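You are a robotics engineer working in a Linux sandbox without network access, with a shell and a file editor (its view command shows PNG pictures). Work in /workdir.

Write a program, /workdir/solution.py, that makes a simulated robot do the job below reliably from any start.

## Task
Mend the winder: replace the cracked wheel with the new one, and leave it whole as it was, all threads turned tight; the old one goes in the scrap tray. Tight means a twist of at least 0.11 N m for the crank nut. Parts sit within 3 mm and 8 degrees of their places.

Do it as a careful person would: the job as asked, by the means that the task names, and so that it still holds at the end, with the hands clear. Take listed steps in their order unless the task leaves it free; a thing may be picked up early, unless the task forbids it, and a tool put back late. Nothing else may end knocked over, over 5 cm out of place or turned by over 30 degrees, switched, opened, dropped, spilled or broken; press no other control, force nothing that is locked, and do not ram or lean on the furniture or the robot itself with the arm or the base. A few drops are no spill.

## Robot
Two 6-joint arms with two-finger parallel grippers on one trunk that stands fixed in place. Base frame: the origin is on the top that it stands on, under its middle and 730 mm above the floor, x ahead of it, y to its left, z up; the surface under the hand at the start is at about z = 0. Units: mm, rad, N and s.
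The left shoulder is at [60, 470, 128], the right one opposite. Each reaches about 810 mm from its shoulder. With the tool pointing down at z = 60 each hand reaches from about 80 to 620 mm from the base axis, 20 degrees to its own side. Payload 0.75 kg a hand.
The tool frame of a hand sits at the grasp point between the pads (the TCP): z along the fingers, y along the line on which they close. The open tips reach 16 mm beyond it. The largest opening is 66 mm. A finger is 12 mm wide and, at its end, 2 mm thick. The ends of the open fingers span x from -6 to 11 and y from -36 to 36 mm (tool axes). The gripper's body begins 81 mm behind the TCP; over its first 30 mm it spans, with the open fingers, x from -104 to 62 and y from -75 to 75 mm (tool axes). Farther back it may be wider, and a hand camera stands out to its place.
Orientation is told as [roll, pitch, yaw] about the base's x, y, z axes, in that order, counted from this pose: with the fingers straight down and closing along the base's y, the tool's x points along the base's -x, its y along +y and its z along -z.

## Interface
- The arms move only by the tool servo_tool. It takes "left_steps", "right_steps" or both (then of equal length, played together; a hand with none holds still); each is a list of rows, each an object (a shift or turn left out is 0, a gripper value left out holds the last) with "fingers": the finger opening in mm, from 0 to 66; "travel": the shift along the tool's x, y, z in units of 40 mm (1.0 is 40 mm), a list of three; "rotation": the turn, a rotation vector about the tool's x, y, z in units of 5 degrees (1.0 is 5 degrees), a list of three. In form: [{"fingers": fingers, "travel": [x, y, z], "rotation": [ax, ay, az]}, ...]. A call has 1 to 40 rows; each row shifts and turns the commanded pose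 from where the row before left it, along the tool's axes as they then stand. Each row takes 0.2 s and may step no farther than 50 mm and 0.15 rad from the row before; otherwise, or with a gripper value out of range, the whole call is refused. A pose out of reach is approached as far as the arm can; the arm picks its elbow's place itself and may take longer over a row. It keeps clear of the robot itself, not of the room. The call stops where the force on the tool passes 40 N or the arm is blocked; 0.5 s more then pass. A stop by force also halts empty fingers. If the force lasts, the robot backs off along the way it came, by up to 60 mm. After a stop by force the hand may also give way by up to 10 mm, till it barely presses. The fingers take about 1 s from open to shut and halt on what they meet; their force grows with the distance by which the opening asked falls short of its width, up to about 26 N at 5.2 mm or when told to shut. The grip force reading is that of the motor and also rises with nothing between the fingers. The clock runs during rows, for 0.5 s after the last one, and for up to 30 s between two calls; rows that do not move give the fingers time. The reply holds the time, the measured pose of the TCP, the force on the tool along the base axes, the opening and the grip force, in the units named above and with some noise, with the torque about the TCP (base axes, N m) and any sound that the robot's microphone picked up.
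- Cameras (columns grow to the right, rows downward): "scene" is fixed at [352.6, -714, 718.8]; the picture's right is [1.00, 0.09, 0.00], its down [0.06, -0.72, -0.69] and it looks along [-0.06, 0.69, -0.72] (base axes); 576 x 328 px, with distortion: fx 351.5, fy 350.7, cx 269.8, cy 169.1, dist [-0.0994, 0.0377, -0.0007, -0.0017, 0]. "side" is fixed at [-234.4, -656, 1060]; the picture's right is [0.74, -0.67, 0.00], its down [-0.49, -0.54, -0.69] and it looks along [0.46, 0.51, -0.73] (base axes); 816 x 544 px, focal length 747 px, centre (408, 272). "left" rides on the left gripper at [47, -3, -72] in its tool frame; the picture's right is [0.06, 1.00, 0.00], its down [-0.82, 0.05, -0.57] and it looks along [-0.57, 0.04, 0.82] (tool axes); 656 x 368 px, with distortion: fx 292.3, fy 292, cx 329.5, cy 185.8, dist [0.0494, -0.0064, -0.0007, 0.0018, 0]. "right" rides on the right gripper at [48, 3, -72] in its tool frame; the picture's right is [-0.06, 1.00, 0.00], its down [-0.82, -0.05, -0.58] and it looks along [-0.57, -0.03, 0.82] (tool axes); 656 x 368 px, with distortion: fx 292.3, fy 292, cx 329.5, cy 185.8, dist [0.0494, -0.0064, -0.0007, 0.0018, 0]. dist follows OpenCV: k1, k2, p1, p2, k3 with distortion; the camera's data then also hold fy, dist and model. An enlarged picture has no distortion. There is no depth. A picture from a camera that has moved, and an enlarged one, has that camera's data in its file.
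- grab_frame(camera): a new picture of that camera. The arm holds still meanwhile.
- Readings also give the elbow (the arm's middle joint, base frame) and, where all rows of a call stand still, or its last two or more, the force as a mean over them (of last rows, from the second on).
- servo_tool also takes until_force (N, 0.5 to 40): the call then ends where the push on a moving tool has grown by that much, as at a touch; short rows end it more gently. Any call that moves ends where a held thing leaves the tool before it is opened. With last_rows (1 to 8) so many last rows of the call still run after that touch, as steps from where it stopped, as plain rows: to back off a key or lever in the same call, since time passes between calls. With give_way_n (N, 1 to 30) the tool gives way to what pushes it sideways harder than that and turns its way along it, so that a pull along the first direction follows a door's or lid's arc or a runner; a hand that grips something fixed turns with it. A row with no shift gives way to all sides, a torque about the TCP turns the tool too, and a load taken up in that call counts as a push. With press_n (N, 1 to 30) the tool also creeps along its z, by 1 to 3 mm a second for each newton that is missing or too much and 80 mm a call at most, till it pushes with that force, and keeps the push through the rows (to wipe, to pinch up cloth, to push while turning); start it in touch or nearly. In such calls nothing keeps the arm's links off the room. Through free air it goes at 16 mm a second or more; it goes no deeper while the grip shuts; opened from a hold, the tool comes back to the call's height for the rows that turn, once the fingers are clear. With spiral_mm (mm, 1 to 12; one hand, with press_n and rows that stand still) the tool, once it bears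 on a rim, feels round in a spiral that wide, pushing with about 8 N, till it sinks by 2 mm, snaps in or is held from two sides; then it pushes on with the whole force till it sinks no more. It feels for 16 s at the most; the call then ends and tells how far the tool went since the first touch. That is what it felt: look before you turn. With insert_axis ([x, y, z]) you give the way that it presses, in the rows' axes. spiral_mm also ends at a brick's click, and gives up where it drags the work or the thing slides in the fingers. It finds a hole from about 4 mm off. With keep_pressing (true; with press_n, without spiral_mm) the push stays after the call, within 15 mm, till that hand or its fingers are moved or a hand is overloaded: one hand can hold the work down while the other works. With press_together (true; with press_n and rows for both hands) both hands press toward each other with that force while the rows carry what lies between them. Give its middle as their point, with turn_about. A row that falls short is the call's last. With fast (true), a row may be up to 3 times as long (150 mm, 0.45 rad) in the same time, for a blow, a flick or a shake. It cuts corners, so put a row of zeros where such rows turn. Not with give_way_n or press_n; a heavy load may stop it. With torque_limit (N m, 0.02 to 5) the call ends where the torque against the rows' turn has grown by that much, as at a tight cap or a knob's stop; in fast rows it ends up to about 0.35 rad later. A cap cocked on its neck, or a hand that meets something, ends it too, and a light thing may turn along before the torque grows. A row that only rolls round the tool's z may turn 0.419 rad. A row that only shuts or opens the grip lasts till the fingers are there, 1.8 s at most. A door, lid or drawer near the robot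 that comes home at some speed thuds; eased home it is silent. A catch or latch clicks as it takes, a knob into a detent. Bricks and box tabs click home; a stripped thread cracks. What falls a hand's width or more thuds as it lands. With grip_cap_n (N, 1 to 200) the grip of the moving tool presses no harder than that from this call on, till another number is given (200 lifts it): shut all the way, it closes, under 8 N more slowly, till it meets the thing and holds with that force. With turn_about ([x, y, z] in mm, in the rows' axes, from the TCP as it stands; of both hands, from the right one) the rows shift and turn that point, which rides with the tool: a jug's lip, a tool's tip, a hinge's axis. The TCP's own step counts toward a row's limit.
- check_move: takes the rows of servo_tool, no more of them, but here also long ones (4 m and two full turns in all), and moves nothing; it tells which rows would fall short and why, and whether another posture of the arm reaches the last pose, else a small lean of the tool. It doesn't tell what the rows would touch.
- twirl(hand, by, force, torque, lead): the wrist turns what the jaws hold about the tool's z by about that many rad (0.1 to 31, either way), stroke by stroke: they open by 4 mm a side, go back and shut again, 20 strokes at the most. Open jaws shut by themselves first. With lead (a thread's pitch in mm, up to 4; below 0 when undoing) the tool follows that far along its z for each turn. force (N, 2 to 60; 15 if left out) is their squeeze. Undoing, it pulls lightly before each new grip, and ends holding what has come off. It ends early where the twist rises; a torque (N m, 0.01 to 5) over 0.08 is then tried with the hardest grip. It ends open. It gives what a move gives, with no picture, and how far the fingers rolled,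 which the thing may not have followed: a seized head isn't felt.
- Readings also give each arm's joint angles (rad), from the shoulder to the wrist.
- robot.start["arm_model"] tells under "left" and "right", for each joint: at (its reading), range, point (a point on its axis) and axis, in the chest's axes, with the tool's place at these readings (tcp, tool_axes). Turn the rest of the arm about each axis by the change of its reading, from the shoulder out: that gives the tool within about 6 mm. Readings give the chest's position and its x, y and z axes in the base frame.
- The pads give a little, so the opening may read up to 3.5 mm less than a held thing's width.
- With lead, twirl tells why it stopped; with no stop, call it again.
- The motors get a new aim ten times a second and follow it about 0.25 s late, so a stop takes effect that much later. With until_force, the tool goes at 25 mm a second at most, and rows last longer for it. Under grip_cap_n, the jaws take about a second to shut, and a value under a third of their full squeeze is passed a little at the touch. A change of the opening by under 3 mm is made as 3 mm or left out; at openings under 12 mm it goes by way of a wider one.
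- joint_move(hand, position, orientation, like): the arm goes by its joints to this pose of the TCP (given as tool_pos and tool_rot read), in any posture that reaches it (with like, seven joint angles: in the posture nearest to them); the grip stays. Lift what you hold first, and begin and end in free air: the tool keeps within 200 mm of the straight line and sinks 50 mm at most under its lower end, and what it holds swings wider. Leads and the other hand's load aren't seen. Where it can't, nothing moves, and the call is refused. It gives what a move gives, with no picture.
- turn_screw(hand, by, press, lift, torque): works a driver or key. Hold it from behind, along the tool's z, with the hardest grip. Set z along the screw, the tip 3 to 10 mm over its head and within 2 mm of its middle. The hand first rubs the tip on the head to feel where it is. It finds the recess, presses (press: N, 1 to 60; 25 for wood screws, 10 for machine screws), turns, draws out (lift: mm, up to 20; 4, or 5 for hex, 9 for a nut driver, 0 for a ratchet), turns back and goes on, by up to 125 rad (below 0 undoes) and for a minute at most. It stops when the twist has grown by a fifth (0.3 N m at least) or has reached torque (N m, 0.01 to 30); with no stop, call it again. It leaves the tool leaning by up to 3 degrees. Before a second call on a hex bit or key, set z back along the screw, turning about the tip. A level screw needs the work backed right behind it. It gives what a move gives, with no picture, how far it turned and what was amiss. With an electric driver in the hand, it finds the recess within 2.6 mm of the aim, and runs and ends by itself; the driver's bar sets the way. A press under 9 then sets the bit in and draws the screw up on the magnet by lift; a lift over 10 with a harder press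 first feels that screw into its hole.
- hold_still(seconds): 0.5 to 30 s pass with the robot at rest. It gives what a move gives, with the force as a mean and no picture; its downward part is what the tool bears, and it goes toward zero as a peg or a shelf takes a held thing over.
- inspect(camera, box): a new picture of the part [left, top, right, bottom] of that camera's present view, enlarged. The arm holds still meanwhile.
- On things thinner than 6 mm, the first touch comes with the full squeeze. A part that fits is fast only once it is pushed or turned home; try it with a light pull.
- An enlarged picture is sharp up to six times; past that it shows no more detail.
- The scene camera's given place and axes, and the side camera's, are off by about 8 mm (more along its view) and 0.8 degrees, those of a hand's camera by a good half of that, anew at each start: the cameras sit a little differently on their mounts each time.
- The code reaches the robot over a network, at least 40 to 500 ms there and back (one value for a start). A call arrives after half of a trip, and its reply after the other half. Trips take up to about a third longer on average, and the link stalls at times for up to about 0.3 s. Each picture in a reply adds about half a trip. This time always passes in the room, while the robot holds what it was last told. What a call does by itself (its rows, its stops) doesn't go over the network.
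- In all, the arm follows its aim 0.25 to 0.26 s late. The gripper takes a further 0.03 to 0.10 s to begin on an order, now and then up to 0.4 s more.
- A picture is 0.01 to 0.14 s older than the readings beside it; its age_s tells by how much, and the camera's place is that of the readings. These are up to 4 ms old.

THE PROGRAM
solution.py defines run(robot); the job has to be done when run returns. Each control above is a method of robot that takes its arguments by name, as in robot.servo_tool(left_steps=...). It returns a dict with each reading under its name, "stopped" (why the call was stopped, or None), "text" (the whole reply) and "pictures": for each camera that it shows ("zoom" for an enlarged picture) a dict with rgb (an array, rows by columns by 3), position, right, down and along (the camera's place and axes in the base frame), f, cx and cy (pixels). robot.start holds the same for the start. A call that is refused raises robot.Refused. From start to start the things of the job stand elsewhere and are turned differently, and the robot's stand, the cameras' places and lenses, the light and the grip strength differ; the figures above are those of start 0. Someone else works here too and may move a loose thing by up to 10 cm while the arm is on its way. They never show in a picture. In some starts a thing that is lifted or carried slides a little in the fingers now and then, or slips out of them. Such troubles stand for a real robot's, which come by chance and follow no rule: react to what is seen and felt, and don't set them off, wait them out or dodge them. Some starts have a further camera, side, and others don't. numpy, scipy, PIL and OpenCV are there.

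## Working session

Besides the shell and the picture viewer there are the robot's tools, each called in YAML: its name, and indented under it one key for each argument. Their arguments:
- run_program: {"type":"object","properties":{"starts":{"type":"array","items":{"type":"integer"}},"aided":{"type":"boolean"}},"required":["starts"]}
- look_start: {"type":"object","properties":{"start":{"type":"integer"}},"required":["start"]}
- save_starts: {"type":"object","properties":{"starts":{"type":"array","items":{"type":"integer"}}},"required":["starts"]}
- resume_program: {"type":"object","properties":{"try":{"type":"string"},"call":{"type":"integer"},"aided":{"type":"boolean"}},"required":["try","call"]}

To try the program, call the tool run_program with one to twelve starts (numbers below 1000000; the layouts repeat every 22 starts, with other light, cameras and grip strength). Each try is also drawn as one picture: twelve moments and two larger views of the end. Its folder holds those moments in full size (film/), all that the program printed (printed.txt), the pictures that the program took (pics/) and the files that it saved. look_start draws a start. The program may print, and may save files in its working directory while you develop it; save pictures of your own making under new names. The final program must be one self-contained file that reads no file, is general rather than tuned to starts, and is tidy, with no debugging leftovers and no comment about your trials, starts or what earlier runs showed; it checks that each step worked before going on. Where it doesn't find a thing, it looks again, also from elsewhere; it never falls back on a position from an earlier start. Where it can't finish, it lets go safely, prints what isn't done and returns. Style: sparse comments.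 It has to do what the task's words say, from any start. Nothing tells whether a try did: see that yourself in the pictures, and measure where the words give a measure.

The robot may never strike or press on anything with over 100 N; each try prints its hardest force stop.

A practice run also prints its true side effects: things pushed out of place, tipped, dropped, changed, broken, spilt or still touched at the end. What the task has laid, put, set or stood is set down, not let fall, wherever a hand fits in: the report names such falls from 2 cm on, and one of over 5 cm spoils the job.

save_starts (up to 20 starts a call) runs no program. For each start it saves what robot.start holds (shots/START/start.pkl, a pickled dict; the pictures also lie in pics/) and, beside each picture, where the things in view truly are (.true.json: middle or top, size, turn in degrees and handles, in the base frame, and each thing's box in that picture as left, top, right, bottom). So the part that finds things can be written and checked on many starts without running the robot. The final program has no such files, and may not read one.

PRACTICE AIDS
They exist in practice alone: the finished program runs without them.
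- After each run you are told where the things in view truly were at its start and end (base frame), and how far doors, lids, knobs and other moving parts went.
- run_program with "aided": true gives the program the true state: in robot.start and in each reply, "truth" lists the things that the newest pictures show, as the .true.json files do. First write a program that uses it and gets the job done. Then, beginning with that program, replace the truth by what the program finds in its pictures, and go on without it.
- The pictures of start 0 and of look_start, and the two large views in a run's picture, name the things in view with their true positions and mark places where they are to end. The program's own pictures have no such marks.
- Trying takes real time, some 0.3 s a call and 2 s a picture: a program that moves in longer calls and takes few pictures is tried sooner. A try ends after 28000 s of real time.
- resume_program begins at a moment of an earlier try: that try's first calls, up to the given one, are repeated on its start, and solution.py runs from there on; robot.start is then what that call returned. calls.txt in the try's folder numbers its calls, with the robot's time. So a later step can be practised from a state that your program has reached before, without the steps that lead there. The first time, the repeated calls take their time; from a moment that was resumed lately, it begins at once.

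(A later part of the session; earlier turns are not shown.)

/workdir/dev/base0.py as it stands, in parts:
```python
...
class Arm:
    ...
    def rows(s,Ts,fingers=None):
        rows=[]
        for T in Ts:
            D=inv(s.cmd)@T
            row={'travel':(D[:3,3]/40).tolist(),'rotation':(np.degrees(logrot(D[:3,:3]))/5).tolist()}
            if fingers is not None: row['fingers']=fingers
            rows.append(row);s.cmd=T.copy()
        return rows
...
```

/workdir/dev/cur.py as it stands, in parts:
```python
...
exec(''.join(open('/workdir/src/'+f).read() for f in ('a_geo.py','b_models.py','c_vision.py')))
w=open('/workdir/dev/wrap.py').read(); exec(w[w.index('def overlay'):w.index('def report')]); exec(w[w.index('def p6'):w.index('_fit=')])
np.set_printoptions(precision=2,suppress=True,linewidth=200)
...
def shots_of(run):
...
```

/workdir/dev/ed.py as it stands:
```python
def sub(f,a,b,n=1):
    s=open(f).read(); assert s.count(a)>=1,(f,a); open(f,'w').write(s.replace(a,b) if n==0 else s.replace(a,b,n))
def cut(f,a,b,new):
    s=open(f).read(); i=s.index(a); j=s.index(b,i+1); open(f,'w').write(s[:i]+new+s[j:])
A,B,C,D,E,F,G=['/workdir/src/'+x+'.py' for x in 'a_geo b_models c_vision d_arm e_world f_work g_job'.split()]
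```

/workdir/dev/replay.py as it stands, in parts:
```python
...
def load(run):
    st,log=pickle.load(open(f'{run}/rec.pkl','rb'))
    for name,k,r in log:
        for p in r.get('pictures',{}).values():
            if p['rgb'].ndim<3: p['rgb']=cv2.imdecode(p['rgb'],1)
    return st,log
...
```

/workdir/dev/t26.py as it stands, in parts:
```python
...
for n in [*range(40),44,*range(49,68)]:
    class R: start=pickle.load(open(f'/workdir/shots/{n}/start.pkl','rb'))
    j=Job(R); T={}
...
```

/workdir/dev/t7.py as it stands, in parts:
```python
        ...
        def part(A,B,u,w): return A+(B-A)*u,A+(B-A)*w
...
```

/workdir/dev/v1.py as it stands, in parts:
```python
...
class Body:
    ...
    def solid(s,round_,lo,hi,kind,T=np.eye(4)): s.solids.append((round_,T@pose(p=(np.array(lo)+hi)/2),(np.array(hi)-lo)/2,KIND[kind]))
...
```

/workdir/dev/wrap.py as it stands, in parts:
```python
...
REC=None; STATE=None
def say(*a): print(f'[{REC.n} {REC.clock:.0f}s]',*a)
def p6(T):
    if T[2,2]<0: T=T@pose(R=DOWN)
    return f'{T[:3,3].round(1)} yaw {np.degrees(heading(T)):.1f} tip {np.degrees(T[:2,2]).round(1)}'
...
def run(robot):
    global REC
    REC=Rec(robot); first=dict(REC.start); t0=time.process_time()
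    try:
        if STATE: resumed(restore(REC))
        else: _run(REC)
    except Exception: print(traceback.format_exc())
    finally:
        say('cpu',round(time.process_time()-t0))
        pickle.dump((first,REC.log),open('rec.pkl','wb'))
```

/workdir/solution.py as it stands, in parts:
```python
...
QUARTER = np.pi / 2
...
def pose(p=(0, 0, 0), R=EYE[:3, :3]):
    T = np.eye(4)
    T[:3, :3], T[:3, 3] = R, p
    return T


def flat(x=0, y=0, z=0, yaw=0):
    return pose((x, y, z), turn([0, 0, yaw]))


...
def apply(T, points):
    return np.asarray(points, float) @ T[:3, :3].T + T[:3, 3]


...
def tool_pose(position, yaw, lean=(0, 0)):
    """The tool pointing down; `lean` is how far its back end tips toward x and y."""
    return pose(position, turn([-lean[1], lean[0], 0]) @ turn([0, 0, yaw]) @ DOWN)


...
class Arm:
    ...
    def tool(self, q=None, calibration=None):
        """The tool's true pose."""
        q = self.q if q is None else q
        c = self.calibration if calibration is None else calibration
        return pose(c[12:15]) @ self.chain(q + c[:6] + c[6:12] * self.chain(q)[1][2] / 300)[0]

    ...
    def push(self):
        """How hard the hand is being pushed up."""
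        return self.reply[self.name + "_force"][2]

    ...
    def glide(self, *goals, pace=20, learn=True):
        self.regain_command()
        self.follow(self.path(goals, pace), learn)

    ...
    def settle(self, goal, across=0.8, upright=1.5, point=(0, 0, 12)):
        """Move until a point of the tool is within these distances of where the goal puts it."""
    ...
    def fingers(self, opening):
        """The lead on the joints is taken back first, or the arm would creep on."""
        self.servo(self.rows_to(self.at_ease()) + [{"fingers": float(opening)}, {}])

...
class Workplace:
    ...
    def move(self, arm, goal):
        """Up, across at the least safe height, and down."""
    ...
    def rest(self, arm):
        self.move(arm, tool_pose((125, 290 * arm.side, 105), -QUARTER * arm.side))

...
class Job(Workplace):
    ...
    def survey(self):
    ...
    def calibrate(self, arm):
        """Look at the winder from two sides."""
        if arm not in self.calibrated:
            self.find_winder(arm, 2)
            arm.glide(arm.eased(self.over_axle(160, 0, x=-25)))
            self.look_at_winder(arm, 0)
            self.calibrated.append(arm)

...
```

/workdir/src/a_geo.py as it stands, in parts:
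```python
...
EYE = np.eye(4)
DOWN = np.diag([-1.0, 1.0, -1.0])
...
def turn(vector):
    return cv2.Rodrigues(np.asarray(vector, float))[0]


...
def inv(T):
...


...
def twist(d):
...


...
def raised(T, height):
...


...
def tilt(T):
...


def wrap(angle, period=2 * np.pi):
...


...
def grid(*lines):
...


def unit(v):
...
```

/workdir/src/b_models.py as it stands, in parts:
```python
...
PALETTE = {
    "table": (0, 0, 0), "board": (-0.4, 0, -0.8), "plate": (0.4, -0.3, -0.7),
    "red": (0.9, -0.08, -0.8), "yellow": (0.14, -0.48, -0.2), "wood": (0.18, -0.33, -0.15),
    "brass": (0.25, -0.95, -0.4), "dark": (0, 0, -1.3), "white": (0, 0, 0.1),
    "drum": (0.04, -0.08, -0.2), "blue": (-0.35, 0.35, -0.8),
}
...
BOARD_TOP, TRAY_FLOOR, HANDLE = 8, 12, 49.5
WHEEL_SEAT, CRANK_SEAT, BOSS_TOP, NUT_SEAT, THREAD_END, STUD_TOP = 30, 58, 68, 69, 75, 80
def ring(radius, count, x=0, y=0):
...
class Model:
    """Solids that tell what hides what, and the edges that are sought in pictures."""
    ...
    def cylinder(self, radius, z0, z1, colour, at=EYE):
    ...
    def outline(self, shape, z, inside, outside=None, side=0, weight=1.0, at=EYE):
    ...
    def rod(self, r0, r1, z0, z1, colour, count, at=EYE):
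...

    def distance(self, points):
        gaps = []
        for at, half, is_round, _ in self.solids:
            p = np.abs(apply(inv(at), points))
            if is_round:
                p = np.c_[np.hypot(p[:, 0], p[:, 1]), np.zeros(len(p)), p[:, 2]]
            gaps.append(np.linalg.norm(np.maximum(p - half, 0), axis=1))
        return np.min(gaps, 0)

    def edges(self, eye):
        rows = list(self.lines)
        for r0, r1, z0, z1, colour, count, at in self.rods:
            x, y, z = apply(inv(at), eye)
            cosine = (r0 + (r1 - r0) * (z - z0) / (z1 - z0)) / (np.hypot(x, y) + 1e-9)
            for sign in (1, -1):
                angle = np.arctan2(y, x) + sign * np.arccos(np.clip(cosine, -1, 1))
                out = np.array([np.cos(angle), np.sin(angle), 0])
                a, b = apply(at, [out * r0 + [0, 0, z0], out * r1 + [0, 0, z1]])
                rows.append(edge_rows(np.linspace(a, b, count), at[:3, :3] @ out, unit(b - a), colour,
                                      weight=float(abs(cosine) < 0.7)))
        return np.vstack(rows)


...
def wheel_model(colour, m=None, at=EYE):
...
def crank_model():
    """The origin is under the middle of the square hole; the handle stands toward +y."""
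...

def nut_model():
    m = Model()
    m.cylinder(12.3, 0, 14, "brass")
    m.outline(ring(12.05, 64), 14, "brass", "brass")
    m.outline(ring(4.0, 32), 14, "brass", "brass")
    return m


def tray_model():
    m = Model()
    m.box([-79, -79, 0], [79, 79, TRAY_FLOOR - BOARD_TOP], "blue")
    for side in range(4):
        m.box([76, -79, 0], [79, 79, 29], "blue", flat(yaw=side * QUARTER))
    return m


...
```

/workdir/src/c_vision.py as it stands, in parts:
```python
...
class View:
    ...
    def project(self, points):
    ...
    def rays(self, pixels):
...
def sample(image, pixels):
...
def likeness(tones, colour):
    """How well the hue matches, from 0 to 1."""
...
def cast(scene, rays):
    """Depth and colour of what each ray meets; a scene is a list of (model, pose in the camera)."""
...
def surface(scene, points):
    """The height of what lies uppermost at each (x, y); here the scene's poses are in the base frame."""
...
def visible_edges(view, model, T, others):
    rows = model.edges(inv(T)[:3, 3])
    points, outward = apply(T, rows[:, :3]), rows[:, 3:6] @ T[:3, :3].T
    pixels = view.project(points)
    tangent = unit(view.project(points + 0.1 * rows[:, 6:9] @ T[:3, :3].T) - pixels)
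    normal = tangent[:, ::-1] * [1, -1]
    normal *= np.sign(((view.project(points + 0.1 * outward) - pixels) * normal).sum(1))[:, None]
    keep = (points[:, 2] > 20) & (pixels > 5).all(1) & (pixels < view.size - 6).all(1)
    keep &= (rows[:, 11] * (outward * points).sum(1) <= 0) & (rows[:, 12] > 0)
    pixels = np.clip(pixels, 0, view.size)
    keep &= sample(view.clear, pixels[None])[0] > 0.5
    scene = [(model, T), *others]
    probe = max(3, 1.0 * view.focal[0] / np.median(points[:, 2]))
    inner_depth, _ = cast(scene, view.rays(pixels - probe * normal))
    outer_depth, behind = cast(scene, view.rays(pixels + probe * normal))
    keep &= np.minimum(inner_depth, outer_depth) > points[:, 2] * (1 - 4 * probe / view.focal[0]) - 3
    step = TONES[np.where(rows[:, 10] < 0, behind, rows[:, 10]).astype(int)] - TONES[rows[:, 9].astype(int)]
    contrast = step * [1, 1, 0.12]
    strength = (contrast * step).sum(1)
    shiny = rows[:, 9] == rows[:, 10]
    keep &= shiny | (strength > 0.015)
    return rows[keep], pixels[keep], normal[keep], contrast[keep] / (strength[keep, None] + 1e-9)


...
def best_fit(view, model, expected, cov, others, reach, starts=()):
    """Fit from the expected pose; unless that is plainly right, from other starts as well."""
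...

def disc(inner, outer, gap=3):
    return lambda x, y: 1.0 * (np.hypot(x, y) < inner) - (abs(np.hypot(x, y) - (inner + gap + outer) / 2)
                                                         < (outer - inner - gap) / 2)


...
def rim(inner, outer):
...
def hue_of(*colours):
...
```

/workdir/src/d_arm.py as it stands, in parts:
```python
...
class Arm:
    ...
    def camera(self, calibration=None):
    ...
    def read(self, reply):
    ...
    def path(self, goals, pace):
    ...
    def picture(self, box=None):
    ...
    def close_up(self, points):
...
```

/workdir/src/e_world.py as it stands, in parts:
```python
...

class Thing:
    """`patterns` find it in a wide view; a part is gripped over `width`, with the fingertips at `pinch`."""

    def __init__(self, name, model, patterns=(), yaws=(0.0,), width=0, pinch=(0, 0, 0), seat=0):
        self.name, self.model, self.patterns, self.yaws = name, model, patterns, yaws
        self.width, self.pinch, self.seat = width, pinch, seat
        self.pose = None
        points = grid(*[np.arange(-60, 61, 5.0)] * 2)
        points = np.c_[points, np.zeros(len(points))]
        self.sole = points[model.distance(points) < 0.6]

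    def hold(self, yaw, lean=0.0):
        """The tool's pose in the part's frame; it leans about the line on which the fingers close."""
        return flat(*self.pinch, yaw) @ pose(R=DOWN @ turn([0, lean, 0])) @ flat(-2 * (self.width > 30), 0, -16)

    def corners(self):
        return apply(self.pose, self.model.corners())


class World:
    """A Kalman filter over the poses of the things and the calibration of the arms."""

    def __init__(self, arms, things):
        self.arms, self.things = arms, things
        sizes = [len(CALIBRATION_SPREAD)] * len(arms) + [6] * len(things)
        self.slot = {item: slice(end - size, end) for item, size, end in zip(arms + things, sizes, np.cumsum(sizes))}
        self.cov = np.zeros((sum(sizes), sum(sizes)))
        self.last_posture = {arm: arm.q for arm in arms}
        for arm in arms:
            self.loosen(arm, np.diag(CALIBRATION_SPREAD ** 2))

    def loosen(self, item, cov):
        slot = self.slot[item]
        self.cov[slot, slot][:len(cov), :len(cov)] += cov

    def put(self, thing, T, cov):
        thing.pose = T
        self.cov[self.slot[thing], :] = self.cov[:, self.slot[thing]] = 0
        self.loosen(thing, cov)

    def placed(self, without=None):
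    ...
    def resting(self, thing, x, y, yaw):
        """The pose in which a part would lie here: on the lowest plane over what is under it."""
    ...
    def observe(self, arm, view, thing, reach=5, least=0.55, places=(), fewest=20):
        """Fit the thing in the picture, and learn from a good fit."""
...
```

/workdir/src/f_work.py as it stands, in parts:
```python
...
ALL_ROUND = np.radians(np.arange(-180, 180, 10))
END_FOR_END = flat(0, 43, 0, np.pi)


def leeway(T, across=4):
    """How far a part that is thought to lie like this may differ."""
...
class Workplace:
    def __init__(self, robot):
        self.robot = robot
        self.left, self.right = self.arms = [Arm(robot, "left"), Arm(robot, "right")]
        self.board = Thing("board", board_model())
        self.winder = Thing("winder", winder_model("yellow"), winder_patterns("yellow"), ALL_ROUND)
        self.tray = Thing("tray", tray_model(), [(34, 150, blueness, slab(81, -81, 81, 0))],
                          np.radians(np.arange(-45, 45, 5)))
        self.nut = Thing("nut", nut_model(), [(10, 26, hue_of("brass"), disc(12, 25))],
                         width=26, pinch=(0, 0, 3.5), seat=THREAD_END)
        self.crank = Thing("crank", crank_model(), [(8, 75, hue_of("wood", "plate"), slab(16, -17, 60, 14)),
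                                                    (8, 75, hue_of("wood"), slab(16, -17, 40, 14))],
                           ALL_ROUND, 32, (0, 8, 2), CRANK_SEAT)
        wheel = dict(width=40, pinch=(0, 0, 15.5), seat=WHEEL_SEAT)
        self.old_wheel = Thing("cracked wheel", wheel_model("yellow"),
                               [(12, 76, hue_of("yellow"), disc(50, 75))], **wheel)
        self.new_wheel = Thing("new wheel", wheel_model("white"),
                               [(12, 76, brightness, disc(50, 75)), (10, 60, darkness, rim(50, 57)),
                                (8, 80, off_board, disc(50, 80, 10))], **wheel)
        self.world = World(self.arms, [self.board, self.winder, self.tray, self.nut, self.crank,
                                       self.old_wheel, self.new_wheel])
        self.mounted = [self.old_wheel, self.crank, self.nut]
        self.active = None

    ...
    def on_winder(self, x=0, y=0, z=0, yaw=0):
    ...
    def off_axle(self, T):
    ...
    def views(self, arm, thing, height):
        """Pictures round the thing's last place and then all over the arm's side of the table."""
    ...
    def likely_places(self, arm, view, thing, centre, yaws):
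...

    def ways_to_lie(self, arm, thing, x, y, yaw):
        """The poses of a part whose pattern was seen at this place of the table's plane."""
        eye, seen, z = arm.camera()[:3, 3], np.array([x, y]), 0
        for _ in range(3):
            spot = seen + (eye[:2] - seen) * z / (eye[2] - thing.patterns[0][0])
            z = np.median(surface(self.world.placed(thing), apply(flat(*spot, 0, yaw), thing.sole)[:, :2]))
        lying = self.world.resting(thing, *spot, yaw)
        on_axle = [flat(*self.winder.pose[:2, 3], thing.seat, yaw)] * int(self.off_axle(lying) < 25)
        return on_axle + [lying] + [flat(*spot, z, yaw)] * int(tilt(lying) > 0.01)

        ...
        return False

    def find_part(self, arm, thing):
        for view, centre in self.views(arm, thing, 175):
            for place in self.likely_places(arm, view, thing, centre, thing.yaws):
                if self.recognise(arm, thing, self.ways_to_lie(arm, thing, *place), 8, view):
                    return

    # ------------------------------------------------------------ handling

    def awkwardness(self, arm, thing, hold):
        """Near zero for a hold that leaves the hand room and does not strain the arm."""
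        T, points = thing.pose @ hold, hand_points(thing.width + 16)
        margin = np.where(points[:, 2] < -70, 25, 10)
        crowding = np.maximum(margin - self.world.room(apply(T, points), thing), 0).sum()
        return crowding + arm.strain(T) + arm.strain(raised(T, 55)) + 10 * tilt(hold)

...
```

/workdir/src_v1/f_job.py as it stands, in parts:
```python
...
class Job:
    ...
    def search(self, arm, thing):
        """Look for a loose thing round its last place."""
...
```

View /tmp/a.png

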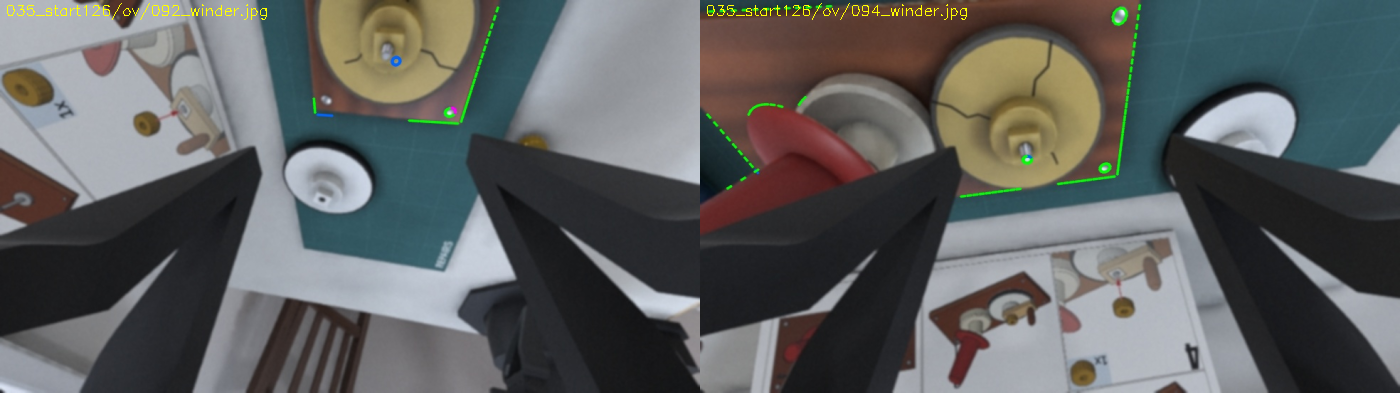

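```bash
cd /workdir && python3 - <<'EOF'
s=open('dev/wrap.py').read()
s=s.replace("def say(*a): print(f'[{REC.n} {REC.clock:.0f}s]',*a)","""import builtins
LOG=[]
def print(*a):
    LOG.append(' '.join(map(str,a)))
    if not LOG[-1].startswith(('[','   ')): builtins.print(f'[{REC.n if REC else 0}]',*a)
def say(*a): print(f'[{REC.n} {REC.clock:.0f}s]',*a)""")
s=s.replace("        pickle.dump((first,REC.log)","        open('log.txt','w').write('\\n'.join(LOG)+'\\n')\n        pickle.dump((first,REC.log)")
open('dev/wrap.py','w').write(s)
EOF
cat dev/cur.py; cat dev/mkstate.py | head -40; cat > /tmp/t.py <<'EOF'
import pickle,sys; sys.path.insert(0,'dev')
exec(open('dev/cur.py').read())
class R: pass
r=R(); r.start=pickle.load(open('shots/0/start.pkl','rb'))
a=Arm(r,'left'); print(a.limits.round(2)); print(a.pivots.round(1)); print(a.axes.round(2)); print(a.home, a.home_tool.round(2))
EOF
python3 /tmp/t.py; cat runs/03[25]*/printed.txt | grep "see winder" | sed -E 's/.*: n ([0-9]+) share ([0-9.]+).*/\1 \2/' | awk '$1<125' | sort -n | tr '\n' ';'
```

```text
"""current vision code as globals, with overlay()"""
import sys; sys.path.insert(0,'/workdir/dev')
from replay import *
exec(''.join(open('/workdir/src/'+f).read() for f in ('a_geo.py','b_models.py','c_vision.py')))
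w=open('/workdir/dev/wrap.py').read(); exec(w[w.index('def overlay'):w.index('def report')]); exec(w[w.index('def p6'):w.index('_fit=')])
np.set_printoptions(precision=2,suppress=True,linewidth=200)
def sheet(ims,cols=3,w=500,out='/workdir/pics/a.png'):
    ims=[cv2.resize(i,(w,int(i.shape[0]*w/i.shape[1])),interpolation=cv2.INTER_AREA) for i in ims]
    h=max(i.shape[0] for i in ims); ims=[np.pad(i,((0,h-i.shape[0]),(0,0),(0,0))) for i in ims]
    while len(ims)%cols: ims.append(ims[0]*0)
    cv2.imwrite(out,np.vstack([np.hstack(ims[i:i+cols]) for i in range(0,len(ims),cols)]))
def shots_of(run):
    f=f'/tmp/shots_{os.path.basename(run)}.pkl'
    if not os.path.exists(f):
        g,S=replay(run)
        pickle.dump({n:dict(s,view=s['view'].__dict__) for n,s in S.items()},open(f,'wb'))
    S=pickle.load(open(f,'rb'))
    for s in S.values():
        v=View.__new__(View); v.__dict__=s['view']; s['view']=v
    return S
"""mkstate.py RUN N: state of the job just before call N+1 -> dev/state.py"""
import sys,zlib,base64,gc
sys.path.insert(0,'/workdir/dev')
from replay import *
run,N=sys.argv[1],int(sys.argv[2])
g,_=replay(run,until=N)
job=g['JOB']
items=job.arms+job.world.things
def plain(v):
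    if any(v is x for x in items): return ('@',v.name)
    if isinstance(v,dict): return {plain(k):plain(x) for k,x in v.items()}
    if isinstance(v,(list,tuple)): return type(v)(plain(x) for x in v)
    if v is None or isinstance(v,(np.ndarray,np.generic,int,float,str,bool)): return v
    raise TypeError
def fields(o,skip=()):
    d={}
    for k,v in o.__dict__.items():
        if k in skip: continue
        try: d[k]=plain(v)
        except TypeError: pass
    return d
st=dict(pickle.loads(zlib.decompress(base64.b64decode(g['STATE'])))['start'] if g.get('STATE') else load(run)[0])
st['pictures']={c:dict(p,rgb=np.zeros_like(p['rgb'])) for c,p in st['pictures'].items()}
for x in job.arms: x.reply={k:v for k,v in x.reply.items() if k!='pictures'}
S=dict(start=st,n=N,items={x.name:fields(x,('patterns','yaws')) for x in items},job=fields(job,('arms',)),cov=job.world.cov,slots={x.name:job.world.slot[x] for x in items})
open('/workdir/dev/state.py','w').write('STATE='+repr(base64.b64encode(zlib.compress(pickle.dumps(S))))+'\n')
print('state at',g['REC'].n,list(S['job']))
8 0.17;12 0.28;26 0.10;26 0.25;28 0.11;29 0.12;30 0.11;31 0.08;33 0.12;33 0.12;33 0.12;33 0.12;34 0.12;34 0.33;35 0.13;35 0.13;39 0.14;39 0.64;40 0.26;41 0.29;41 0.29;42 0.15;42 0.26;42 0.52;45 0.14;45 0.15;46 0.12;46 0.17;47 0.16;50 0.94;51 0.21;51 0.21;51 0.21;51 0.98;52 0.22;53 0.22;53 0.22;53 0.23;53 0.24;54 0.92;54 0.94;55 0.94;56 0.25;57 0.26;57 1.00;58 0.86;58 0.93;60 0.24;60 0.24;60 0.24;60 0.24;60 0.84;60 0.98;61 0.26;61 0.96;61 1.00;62 1.00;63 0.24;63 0.24;63 0.94;63 0.96;67 0.29;67 0.29;73 0.23;73 0.48;73 0.91;74 0.68;75 0.96;78 0.23;78 0.23;80 0.23;80 1.00;82 0.24;82 0.98;84 0.25;84 0.25;85 0.25;85 1.00;86 0.25;86 1.00;91 0.96;92 1.00;93 0.98;93 0.99;97 1.00;98 0.28;98 0.28;99 1.00;100 0.28;100 0.28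;100 0.29;100 0.29;102 0.89;102 1.00;103 0.29;103 0.90;104 0.30;104 0.90;104 0.90;104 1.00;104 1.00;105 0.99;106 0.89;107 0.49;109 1.00;112 1.00;112 1.00;113 0.86;114 0.96;114 0.99;114 1.00;115 0.97;115 1.00;116 0.45;116 0.93;117 0.52;117 1.00;122 0.89;122 0.95;123 0.95;Traceback (most recent call last):
  File "/tmp/t.py", line 5, in <module>
    a=Arm(r,'left'); print(a.limits.round(2)); print(a.pivots.round(1)); print(a.axes.round(2)); print(a.home, a.home_tool.round(2))
      ^^^
NameError: name 'Arm' is not defined
```

```bash
cd /workdir && cat dev/replay.py; cat > dev/all.py <<'EOF'
"""the whole current program as globals, with the dev helpers"""
import sys; sys.path.insert(0,'/workdir/dev')
from replay import *
import glob
exec(''.join(open(f).read() for f in sorted(glob.glob('/workdir/src/[a-g]_*.py'))))
w=open('/workdir/dev/wrap.py').read(); exec(w[w.index('def overlay'):w.index('def report')]); exec(w[w.index('def p6'):w.index('_fit=')])
w=open('/workdir/dev/cur.py').read(); exec(w[w.index('np.set_print'):])
def say(*a): pass
def report(*a): pass
class Still:
    def __init__(s,n=0): s.start=pickle.load(open(f'/workdir/shots/{n}/start.pkl','rb'))
EOF
cat > /tmp/t.py <<'EOF'
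exec(open('/workdir/dev/all.py').read())
a=Arm(Still(),'left'); print(a.limits.T.round(2)); print(a.pivots.round(1)); print(a.axes.round(2)); print(a.home, a.home_tool.round(2))
EOF
python3 /tmp/t.py
```

```text
"""Offline replay: exec a run's own solution.py against its recorded replies; keeps (n, view, camera pose in winder frame)."""
import pickle, cv2, numpy as np, os, sys, io, contextlib
class Stop(BaseException): pass
def load(run):
    st,log=pickle.load(open(f'{run}/rec.pkl','rb'))
    for name,k,r in log:
        for p in r.get('pictures',{}).values():
            if p['rgb'].ndim<3: p['rgb']=cv2.imdecode(p['rgb'],1)
    return st,log
def replay(run,src=None,quiet=True,until=10**9):
    st,log=load(run)
    class Fake:
        start=st; Refused=type('Refused',(Exception,),{}); i=0
        def __getattr__(s,name):
            def call(**k):
                if s.i>=len(log) or g['REC'].n>=until:
                    for a,c in g.get('CMD',[]): a.command=c
                    raise Stop('end')
                g['CMD']=[(a,a.command) for a in getattr(g.get('JOB'),'arms',[])]
                n,kk,r=log[s.i]; s.i+=1
                if n!=name: raise Stop(f'call {s.i}: {name} vs {n}')
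                if 'refused' in r: raise s.Refused(r['refused'])
                return r
            return call
    g={'__name__':'sol'}
    cwd=os.getcwd(); code=open(src or f'{run}/solution.py').read()
    os.makedirs('/tmp/rp',exist_ok=True); os.chdir('/tmp/rp')
    exec(code,g)
    shots={}
    oc=g['World'].observe
    def obs(self,arm,view,thing,*a,**k):
        ok=oc(self,arm,view,thing,*a,**k)
        shots[g['REC'].n]=dict(view=view,cam=arm.camera(),tool=arm.tool(),gap=arm.gap,poses={t.name:t.pose for t in self.things})
        return ok
    g['World'].observe=obs
    op=g['Arm'].picture
    def pic(arm,*a,**k):
        v=op(arm,*a,**k); W=g.get('WORLD')
        shots[g['REC'].n]=dict(view=v,cam=arm.camera(),tool=arm.tool(),gap=arm.gap,poses={t.name:t.pose for t in W.things} if W else {})
        return v
    g['Arm'].picture=pic
    oi=g['World'].__init__
    def init(self,*a): oi(self,*a); g['WORLD']=self
    g['World'].__init__=init
    g['pickle']=type('P',(),dict(dump=staticmethod(lambda *a:None),dumps=staticmethod(pickle.dumps),loads=staticmethod(pickle.loads),load=staticmethod(pickle.load)))
    oj=g['Job'].__init__
    def jinit(self,*a): g['JOB']=self; oj(self,*a)
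    g['Job'].__init__=jinit
    try:
        with contextlib.redirect_stdout(io.StringIO()) if quiet else contextlib.nullcontext(): g['run'](Fake())
    except Stop as e:
        if str(e)!='end': print('replay:',e)
    os.chdir(cwd)
    return g,shots
def rect(g,shot,at,half,step=0.06,grid=5):
    v=shot['view']; line=np.arange(-half,half,step)
    P=np.stack([*np.meshgrid(line,-line),np.zeros((len(line),)*2)],-1)
    px=v.project(g['apply'](g['inv'](shot['cam'])@at,P))
    im=g['sample'](v.rgb,px)[...,::-1].astype(np.uint8).copy()
    for k in np.arange(-(half//grid)*grid,half,grid):
        c=int(round((k+half)/step))
        for j in range(0,len(line),12):
            im[j:j+2,c:c+1]=(255,0,0) if k else (0,0,255); im[c:c+1,j:j+2]=(255,0,0) if k else (0,0,255)
    return im
[[-3.05 -1.82  0.03 -3.05 -1.83 -3.05]
 [ 3.05  1.22  3.11  3.05  2.2   3.05]]
[[ 60.  469.9  80. ]
 [ 60.  469.9 128. ]
 [162.3 334.6 382.5]
 [280.9 177.6 418.8]
 [340.2  99.2 436.9]
 [338.6 101.1 332.2]]
[[ 0.    0.   -1.  ]
 [ 0.8   0.6   0.  ]
 [ 0.8   0.6   0.  ]
 [-0.59  0.78 -0.18]
 [ 0.8   0.6  -0.  ]
 [ 0.01 -0.02  1.  ]]
[0.92 0.39 1.   0.   1.78 0.92] [[ -1.     0.01  -0.01 337.32]
 [  0.01   1.     0.02 102.93]
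 [  0.01   0.02  -1.   237.2 ]
 [  0.     0.     0.     1.  ]]
```

```bash
cd /workdir && cat > dev/x1.py <<'EOF'
def _run(robot):
    job=Job(robot); job.survey(); arm=job.left
    job.calibrate(arm); job.rest(job.right); job.active=arm
    arm.fingers(40)
    for yaw,name in ((QUARTER,'camera down'),(-QUARTER,'camera up')):
        job.move(arm,tool_pose((175,290,110),yaw))
        for lean in (0.0,0.8,0.95,1.1):
            R=tool_pose((0,0,0),yaw,(0,-lean))
            at=lambda z: pose((175,290,z),R[:3,:3])@flat(z=-16)
            try:
                arm.glide(at(70),pace=12)
                start=max(10,-(78*np.cos(lean)-68*np.sin(lean))+18 if yaw>0 else -(97*np.cos(lean)-104*np.sin(lean))+12)
                arm.settle(at(start),2,2)
                for z in np.arange(start,-4,-3.0):
                    arm.glide(at(z),learn=False)
                    if arm.push()>5: break
                print(name,lean,'tip',apply(arm.tool(),[0,0,16]).round(1),'wanted',round(z,1),'force',arm.reply['left_force'],'torque',arm.reply['left_torque'],'q',arm.q.round(2))
                robot.grab_frame(camera='scene')
                arm.glide(at(70),pace=12)
            except Trouble as t: print(name,lean,t)
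    job.rest(arm)
EOF
cat src/[a-g]_*.py dev/wrap.py dev/x1.py > solution.py
```

```text
(no output)
```

run_program:
  starts: [0]
  aided: true

```text
start 0: the program ran to its end; ended at 162 s after 111 calls; force stops 0; side effects: none; picture: runs/036_start0/film.png
truly, at the start (base frame, mm): new wheel middle [375.0, 227.0, 27.0], turned 173.0 degrees; crank middle [372.0, 12.0, 84.0], turned 90.0 degrees; crank nut middle [372.0, -10.0, 76.0], turned -90.0 degrees; cracked wheel middle [372.0, -10.0, 49.0], turned -90.0 degrees; scrap tray top [372.0, -310.0, 12.0], turned -90.0 degrees; winder base middle [372.0, -60.0, 87.0], turned -90.0 degrees; parts board middle [372.0, -60.0, 4.0], turned -90.0 degrees; scrap tray middle [372.0, -310.0, 23.0], turned -90.0 degrees; winder leaflet middle [632.0, -41.0, 133.0], turned -89.0 degrees
truly, at the end (base frame, mm): new wheel middle [375.0, 227.0, 27.0], turned 173.0 degrees; crank middle [372.0, 12.0, 84.0], turned 90.0 degrees; crank nut middle [372.0, -10.0, 76.0], turned -90.0 degrees; cracked wheel middle [372.0, -10.0, 49.0], turned -90.0 degrees; scrap tray top [372.0, -310.0, 12.0], turned -90.0 degrees; scrap tray middle [372.0, -310.0, 23.0], turned -90.0 degrees; winder base middle [372.0, -60.0, 87.0], turned -90.0 degrees; parts board middle [372.0, -60.0, 4.0], turned -90.0 degrees
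[25] camera down 0.0 tip [175.4 289.4   0. ] wanted -2.0 force [-2.1, 2.8, 17.3] torque [0.04, -0.1, 0.06] q [ 1.   -0.17  2.56  0.01  0.77  2.6 ]
[33] camera down 0.8 tip [174.7 289.    6.9] wanted 3.4 force [-2.3, -3.1, 15.4] torque [-0.07, -0.22, -0.1] q [ 1.24  0.36  2.09 -0.23  1.49  2.97]
[46] camera down 0.95 tip [174.9 289.9   8. ] wanted 3.9 force [-1.7, -0.5, 12.5] torque [-0.04, -0.3, 0.03] q [ 1.26  0.46  2.02 -0.25  1.61  2.98]
[63] camera down 1.1 tip [175.4 289.9   9.8] wanted 7.2 force [-1.9, 7.4, 10.9] torque [-0.98, 0.05, -0.16] q [ 1.27  0.56  1.95 -0.26  1.72  2.99]
[73] camera up 0.0 tip [175.4 289.5   0.1] wanted -2.0 force [-0.2, 2.1, 13.7] torque [0.16, -0.26, 0.03] q [ 1.   -0.17  2.56  0.01  0.77 -0.54]
[84] camera up 0.8 tip [175.1 289.8   2.4] wanted 1.0 force [-0.5, -2.2, 6.8] torque [0.06, -0.08, -0.03] q [ 1.24  0.37  2.09 -0.23  1.47 -0.18]
[96] camera up 0.95 tip [175.4 289.6  19.6] wanted 19.2 force [-0.8, -0.5, 6.2] torque [-0.78, 0.0, -0.06] q [ 1.26  0.43  2.01 -0.25  1.64 -0.17]
[108] camera up 1.1 tip [175.1 289.2  41.3] wanted 39.7 force [-0.5, -1.1, 8.9] torque [-1.09, 0.02, -0.14] q [ 1.27  0.48  1.95 -0.27  1.8  -0.17]
```

```bash
cd /workdir && cp -r src src_v2 && python3 - <<'EOF'
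exec(open('/workdir/dev/ed.py').read())
# models
cut(B,'''    def distance(self, points):''','''    def edges(self, eye):''','''    def moved(self, T):
        m, R = Model(), T[:3, :3].T
        m.solids = [(T @ at, *rest) for at, *rest in self.solids]
        m.rods = [(*rest, T @ at) for *rest, at in self.rods]
        m.lines = [np.c_[apply(T, r[:, :3]), r[:, 3:6] @ R, r[:, 6:9] @ R, r[:, 9:]] for r in self.lines]
        return m

    def gaps(self, points):
        gaps = []
        for at, half, is_round, _ in self.solids:
            p = np.abs(apply(inv(at), points))
            if is_round:
                p = np.c_[np.hypot(p[:, 0], p[:, 1]), np.zeros(len(p)), p[:, 2]]
            gaps.append(np.linalg.norm(np.maximum(p - half, 0), axis=1))
        return np.array(gaps)

    def distance(self, points):
        return self.gaps(points).min(0)

    def skin(self, count=260):
        """Points spread evenly over the surface, with their normals and colours."""
        corners = self.corners()
        points = np.random.default_rng(0).uniform(corners.min(0) - 1, corners.max(0) + 1, (20000, 3))
        points = points[abs(self.distance(points) - 0.5) < 0.45][:count]
        normals = unit(np.array([self.distance(points + d) - self.distance(points - d) for d in np.eye(3) / 50]).T)
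        return points - normals / 2, normals, np.array([solid[3] for solid in self.solids])[self.gaps(points).argmin(0)]

''')
cut(B,'''def nut_model():''','''def tray_model():''','''def nut_model(top=True, underside=False):
    """The underside has a collar."""
    m = Model()
    m.cylinder(12.3, 3, 14, "brass")
    m.cylinder(8.5, 0, 3, "brass")
    rings = [(12.05, 64, 14), (4, 32, 14)] * top + [(12.05, 48, 3), (8.8, 24, 0), (4, 32, 0)] * underside
    for radius, count, z in rings:
        m.outline(ring(radius, count), z, "brass", "brass")
    if top and underside:
        m.rod(12.8, 12.8, 5, 12, "brass", 6)
    return m


''')
# vision
sub(C,'''    keep &= (rows[:, 11] * (outward * points).sum(1) <= 0) & (rows[:, 12] > 0)''','''    upward = np.cross(rows[:, 3:6], rows[:, 6:9]) @ T[:3, :3].T
    keep &= (rows[:, 11] * (outward * points).sum(1) * (upward * points).sum(1) >= 0) & (rows[:, 12] > 0)''')
sub(C,'''def disc(inner, outer, gap=3):''','''def colour_gains(view, scene):
    """For each pixel and colour: how much better that colour explains it than what is known to stand there."""
    pixels = grid(*[np.arange(1, n, 3) for n in view.size])
    known = cast(scene, view.rays(pixels))[1].astype(np.uint8).reshape(len(np.unique(pixels[:, 1])), -1)
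    known = cv2.resize(known, tuple(view.size), interpolation=cv2.INTER_NEAREST)
    like = [likeness(view.tones, colour) for colour in PALETTE]
    explained = np.max([cv2.dilate(np.uint8(known == i), np.ones((5, 5))) * each for i, each in enumerate(like)], 0)
    return [((each - np.maximum(explained, 0.35)) * view.clear).astype(np.float32) for each in like]


def colour_score(view, gains, skin, poses):
    """How much of the picture a part with this skin would explain in each of the poses (camera frame)."""
    points, normals, colours = skin
    R = poses[:, :3, :3].transpose(0, 2, 1)
    seen = points @ R + poses[:, None, :3, 3]
    facing = np.maximum(-(normals @ R * unit(seen)).sum(-1), 0)
    pixels = np.clip(view.project(seen), -9, 9999)
    return sum((facing[:, colours == c] * sample(gains[c], pixels[:, colours == c])).sum(1)
               for c in np.unique(colours)) / len(points) * 4


def refine(score, T, doubt):
    """The pose near T that scores best, by an ever narrower search."""
    random = np.random.default_rng(0)
    for scale in np.geomspace(1, 0.2, 8):
        steps = np.vstack([np.zeros(6), random.normal(size=(150, 6)) * doubt * scale])
        poses = T @ np.array([twist(step) for step in steps])
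        scores = score(poses)
        T = poses[scores.argmax()]
    return scores.max(), T


def disc(inner, outer, gap=3):''')
# things
cut(E,'''class Thing:''','''class World:''','''class Thing:
    """`patterns`, turned by `yaws`, find it in a wide view."""

    def __init__(self, name, model, patterns=(), yaws=(0.0,)):
        self.name, self.model, self.patterns, self.yaws = name, model, patterns, yaws
        self.pose = None

    def corners(self):
        return apply(self.pose, self.model.corners())


class Stance:
    """A way for a part to lie. It is gripped over `width`, with its point `pinch` at the tool's point `bite`."""

    def __init__(self, model, width, pinch, bite=(2, 0, 16), frame=EYE):
        self.model, self.width, self.pinch, self.bite, self.frame = model, width, pinch, np.array(bite), frame
        self.skin = model.skin()
        points = grid(*[np.arange(-80, 81, 5.0)] * 2)
        self.sole = np.c_[points, np.zeros(len(points))][surface([(model, EYE)], points) > 0]


def toppled(model, width, pinch, yaw, tip, height):
    """The stance of a part that is turned by `yaw` and then tipped toward +y, with `pinch` over the origin."""
    frame = pose((0, 0, height), turn([-tip, 0, 0]) @ turn([0, 0, yaw])) @ inv(pose(pinch))
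    return Stance(model.moved(frame), width, (0, 0, height), (4.5, 0, 12.5), frame)


class Part(Thing):
    """A thing that is carried about; its first stance is the upright one."""

    def __init__(self, name, seat, stances, patterns=()):
        super().__init__(name, None, patterns)
        self.seat, self.stances = seat, stances
        self.lie(0)

    def lie(self, index):
        self.toppled, self.stance = index, self.stances[index]
        self.model, self.width, self.sole = self.stance.model, self.stance.width, self.stance.sole

    def hold(self, yaw, lean=0.0):
        """The tool's pose in the part's frame; it leans about the line on which the fingers close."""
        return flat(*self.stance.pinch, yaw) @ pose(R=DOWN @ turn([0, lean, 0])) @ pose(-self.stance.bite)

    def righting_hold(self):
        """The hand leans far toward the toppled part's top, and so has room to turn it back by a quarter."""
        return self.hold(-QUARTER, -0.9)


def make_nut():
    return Part("nut", THREAD_END, [Stance(nut_model(), 26, (0, 0, 3.5), (0, 0, 16)),
                                    toppled(nut_model(True, True), 26, (0, 0, 7.5), 0, QUARTER, 12.8),
                                    toppled(nut_model(False, True), 26, (0, 0, 7.5), 0, np.pi, 6.5)])


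def make_crank():
    ways = (QUARTER, 1.76, 11.1), (-QUARTER, 1.76, 11.1), (0, 1.62, 9.2)
    return Part("crank", CRANK_SEAT, [Stance(crank_model(), 32, (0, 8, 2))]
                + [toppled(crank_model(), 17, (0, HANDLE, 34), *way) for way in ways])


def make_wheel(name, colour, patterns):
    return Part(name, WHEEL_SEAT, [Stance(wheel_model(colour), 40, (0, 0, 15.5))], patterns)


''')
cut(F,'''        self.nut = Thing("nut"''','''        self.world = World(''','''        self.nut, self.crank = make_nut(), make_crank()
        self.old_wheel = make_wheel("cracked wheel", "yellow", [(12, 76, hue_of("yellow"), disc(50, 75))])
        self.new_wheel = make_wheel("new wheel", "white", [(12, 76, brightness, disc(50, 75)),
                                                           (10, 60, darkness, rim(50, 57)),
                                                           (8, 80, off_board, disc(50, 80, 10))])
''')
sub(F,'''END_FOR_END = flat(0, 43, 0, np.pi)
''','')
cut(F,'''    def ways_to_lie(self''','''    # ------------------------------------------------------------ handling''','''    def wheel_sightings(self, arm, view, wheel, centre):
        """For each place where the wheel's pattern is seen, the ways in which it may lie there."""
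        eye = arm.camera()[:3, 3]
        for *seen, _ in self.likely_places(arm, view, wheel, centre, wheel.yaws):
            z = 0
            for _ in range(3):
                spot = seen + (eye[:2] - seen) * z / (eye[2] - 12)
                z = np.median(surface(self.world.placed(wheel), wheel.sole[:, :2] + spot))
            lying = self.world.resting(wheel, *spot, 0)
            on_axle = [self.on_winder(z=wheel.seat)] * int(self.off_axle(lying) < 25)
            yield [(0, T) for T in on_axle + [lying] + [flat(*spot, z)] * int(tilt(lying) > 0.01)]

    def small_sightings(self, arm, view, part, centre):
        """For each place where the part's colours show, the ways in which it may lie there."""
        placed, to_camera = self.world.placed(part), inv(arm.camera())
        gains = colour_gains(view, self.world.scene(arm, part))
        spots = centre + grid(*[np.arange(-170, 171, 5)] * 2)
        spots = np.c_[spots, surface(placed, spots)]
        spots = spots[(spots[:, 0] > 60) & (spots[:, 2] <= STUD_TOP)]
        unexplained = np.max([np.maximum(gains[c], 0) for c in np.unique(part.stance.skin[2])], 0)
        pixels = np.clip(view.project(apply(to_camera, spots + [0, 0, 10])), -9, 9999)
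        strength = sample(cv2.GaussianBlur(unexplained, (0, 0), 10), pixels[None])[0]
        for _ in range(3):
            if strength.max() < 0.05:
                return
            near = np.linalg.norm(spots[:, :2] - spots[strength.argmax(), :2], axis=1) < part.span
            strength[near], guesses = 0, []
            for index, stance in enumerate(part.stances):
                def score(poses):
                    return colour_score(view, gains, stance.skin, to_camera @ poses)

                centred = flat(*-stance.skin[0][:, :2].mean(0))
                poses = np.array([flat(*spot, yaw) @ centred for spot in spots[near] for yaw in ALL_ROUND[::2]])
                T = refine(score, poses[score(poses).argmax()], [3, 3, 0, 0, 0, 0.15])[1]
                ground = surface(placed, apply(T, stance.sole)[:, :2])
                if np.ptp(ground) > 1:
                    guesses.append((*refine(score, T, [4, 4, 5, 0.2, 0.2, 0.1]), index))
                guesses.append((*refine(score, raised(T, np.median(ground) - T[2, 3]), [2, 2, 0, 0, 0, 0.05]), index))
            best = max(guess[0] for guess in guesses)
            say('sighting', [(round(s, 2), i, p6(T)) for s, T, i in guesses if s > best - 0.12])  # dev
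            if best > 0.1:
                yield [(index, T) for s, T, index in guesses if s > best - 0.12]

    def recognise(self, arm, part, guesses, across, view=None):
        """Fit a loose part, starting from the guess (stance, pose) that suits the picture best."""
        if part is self.nut:
            guesses = guesses + [(2 - index, T @ flat(yaw=np.pi)) for index, T in guesses]
        if part in (self.nut, self.crank):
            view = arm.close_up(np.vstack([apply(T, part.stances[index].model.corners()) for index, T in guesses]))
        view, scene = view or arm.picture(), self.world.scene(arm, part)

        def merit(guess):
            index, T = guess
            fit = best_fit(view, part.stances[index].model, inv(arm.camera()) @ T, leeway(T, across), scene, 9)
            say('   guess', index, p6(T), fit.count, round(fit.share, 2))  # dev
            return fit.share * min(fit.count, 50)

        last = part.toppled, part.pose
        index, T = max(guesses, key=merit) if len(guesses) > 1 else guesses[0]
        part.lie(index)
        self.world.put(part, T, leeway(T, across))
        if self.world.observe(arm, view, part, 9, 0.6, fewest=40):
            return True
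        part.lie(last[0])
        part.pose = last[1]
        return False

    def find_part(self, arm, part):
        sightings = self.wheel_sightings if part.patterns else self.small_sightings
        for view, centre in self.views(arm, part, 175):
            if any(self.recognise(arm, part, guesses, 8, view) for guesses in sightings(arm, view, part, centre)):
                return

''')
sub(E,'''        self.seat, self.stances = seat, stances
''','''        self.seat, self.stances = seat, stances
        self.span = 12 + np.ptp(stances[0].sole) / 3
''')
EOF
cat > dev/t32.py <<'EOF'
"""t32.py RUN: cache of pictures (wide and zoom) with camera poses and the world's poses"""
exec(open('/workdir/dev/all.py').read())
S=shots_of(sys.argv[1])
print(sys.argv[1],[ (n,'z' if not s['view'].dist.any() else 'w') for n,s in S.items()][:0],len(S))
EOF
rm -f /tmp/shots_*.pkl; sed -i 's/^def shots_of(run):/def shots_of(run,until=10**9):/; s/g,S=replay(run)$/g,S=replay(run,until=until)/' dev/cur.py
sed -i 's/S=shots_of(sys.argv\[1\])/S=shots_of(sys.argv[1],int(sys.argv[2]))/' dev/t32.py
(timeout 280 python3 dev/t32.py runs/035_start122 460; timeout 250 python3 dev/t32.py runs/035_start120 125) & (timeout 250 python3 dev/t32.py runs/034_start116 128;  timeout 250 python3 dev/t32.py runs/034_start117 165; timeout 250 python3 dev/t32.py runs/032_start111 100); wait; ls -la /tmp/shots_*
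```

```text
replay: call 60: grab_frame vs joint_move
runs/034_start116 [] 13
replay: call 61: inspect vs servo_tool
runs/034_start117 [] 13
runs/032_start111 [] 25
runs/035_start122 [] 91
runs/035_start120 [] 48
-rw-r--r-- 1 agent agent 170680104 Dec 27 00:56 /tmp/shots_032_start111.pkl
-rw-r--r-- 1 agent agent  88814410 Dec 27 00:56 /tmp/shots_034_start116.pkl
-rw-r--r-- 1 agent agent  88814410 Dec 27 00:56 /tmp/shots_034_start117.pkl
-rw-r--r-- 1 agent agent 327821556 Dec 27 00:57 /tmp/shots_035_start120.pkl
-rw-r--r-- 1 agent agent 620115703 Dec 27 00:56 /tmp/shots_035_start122.pkl
```

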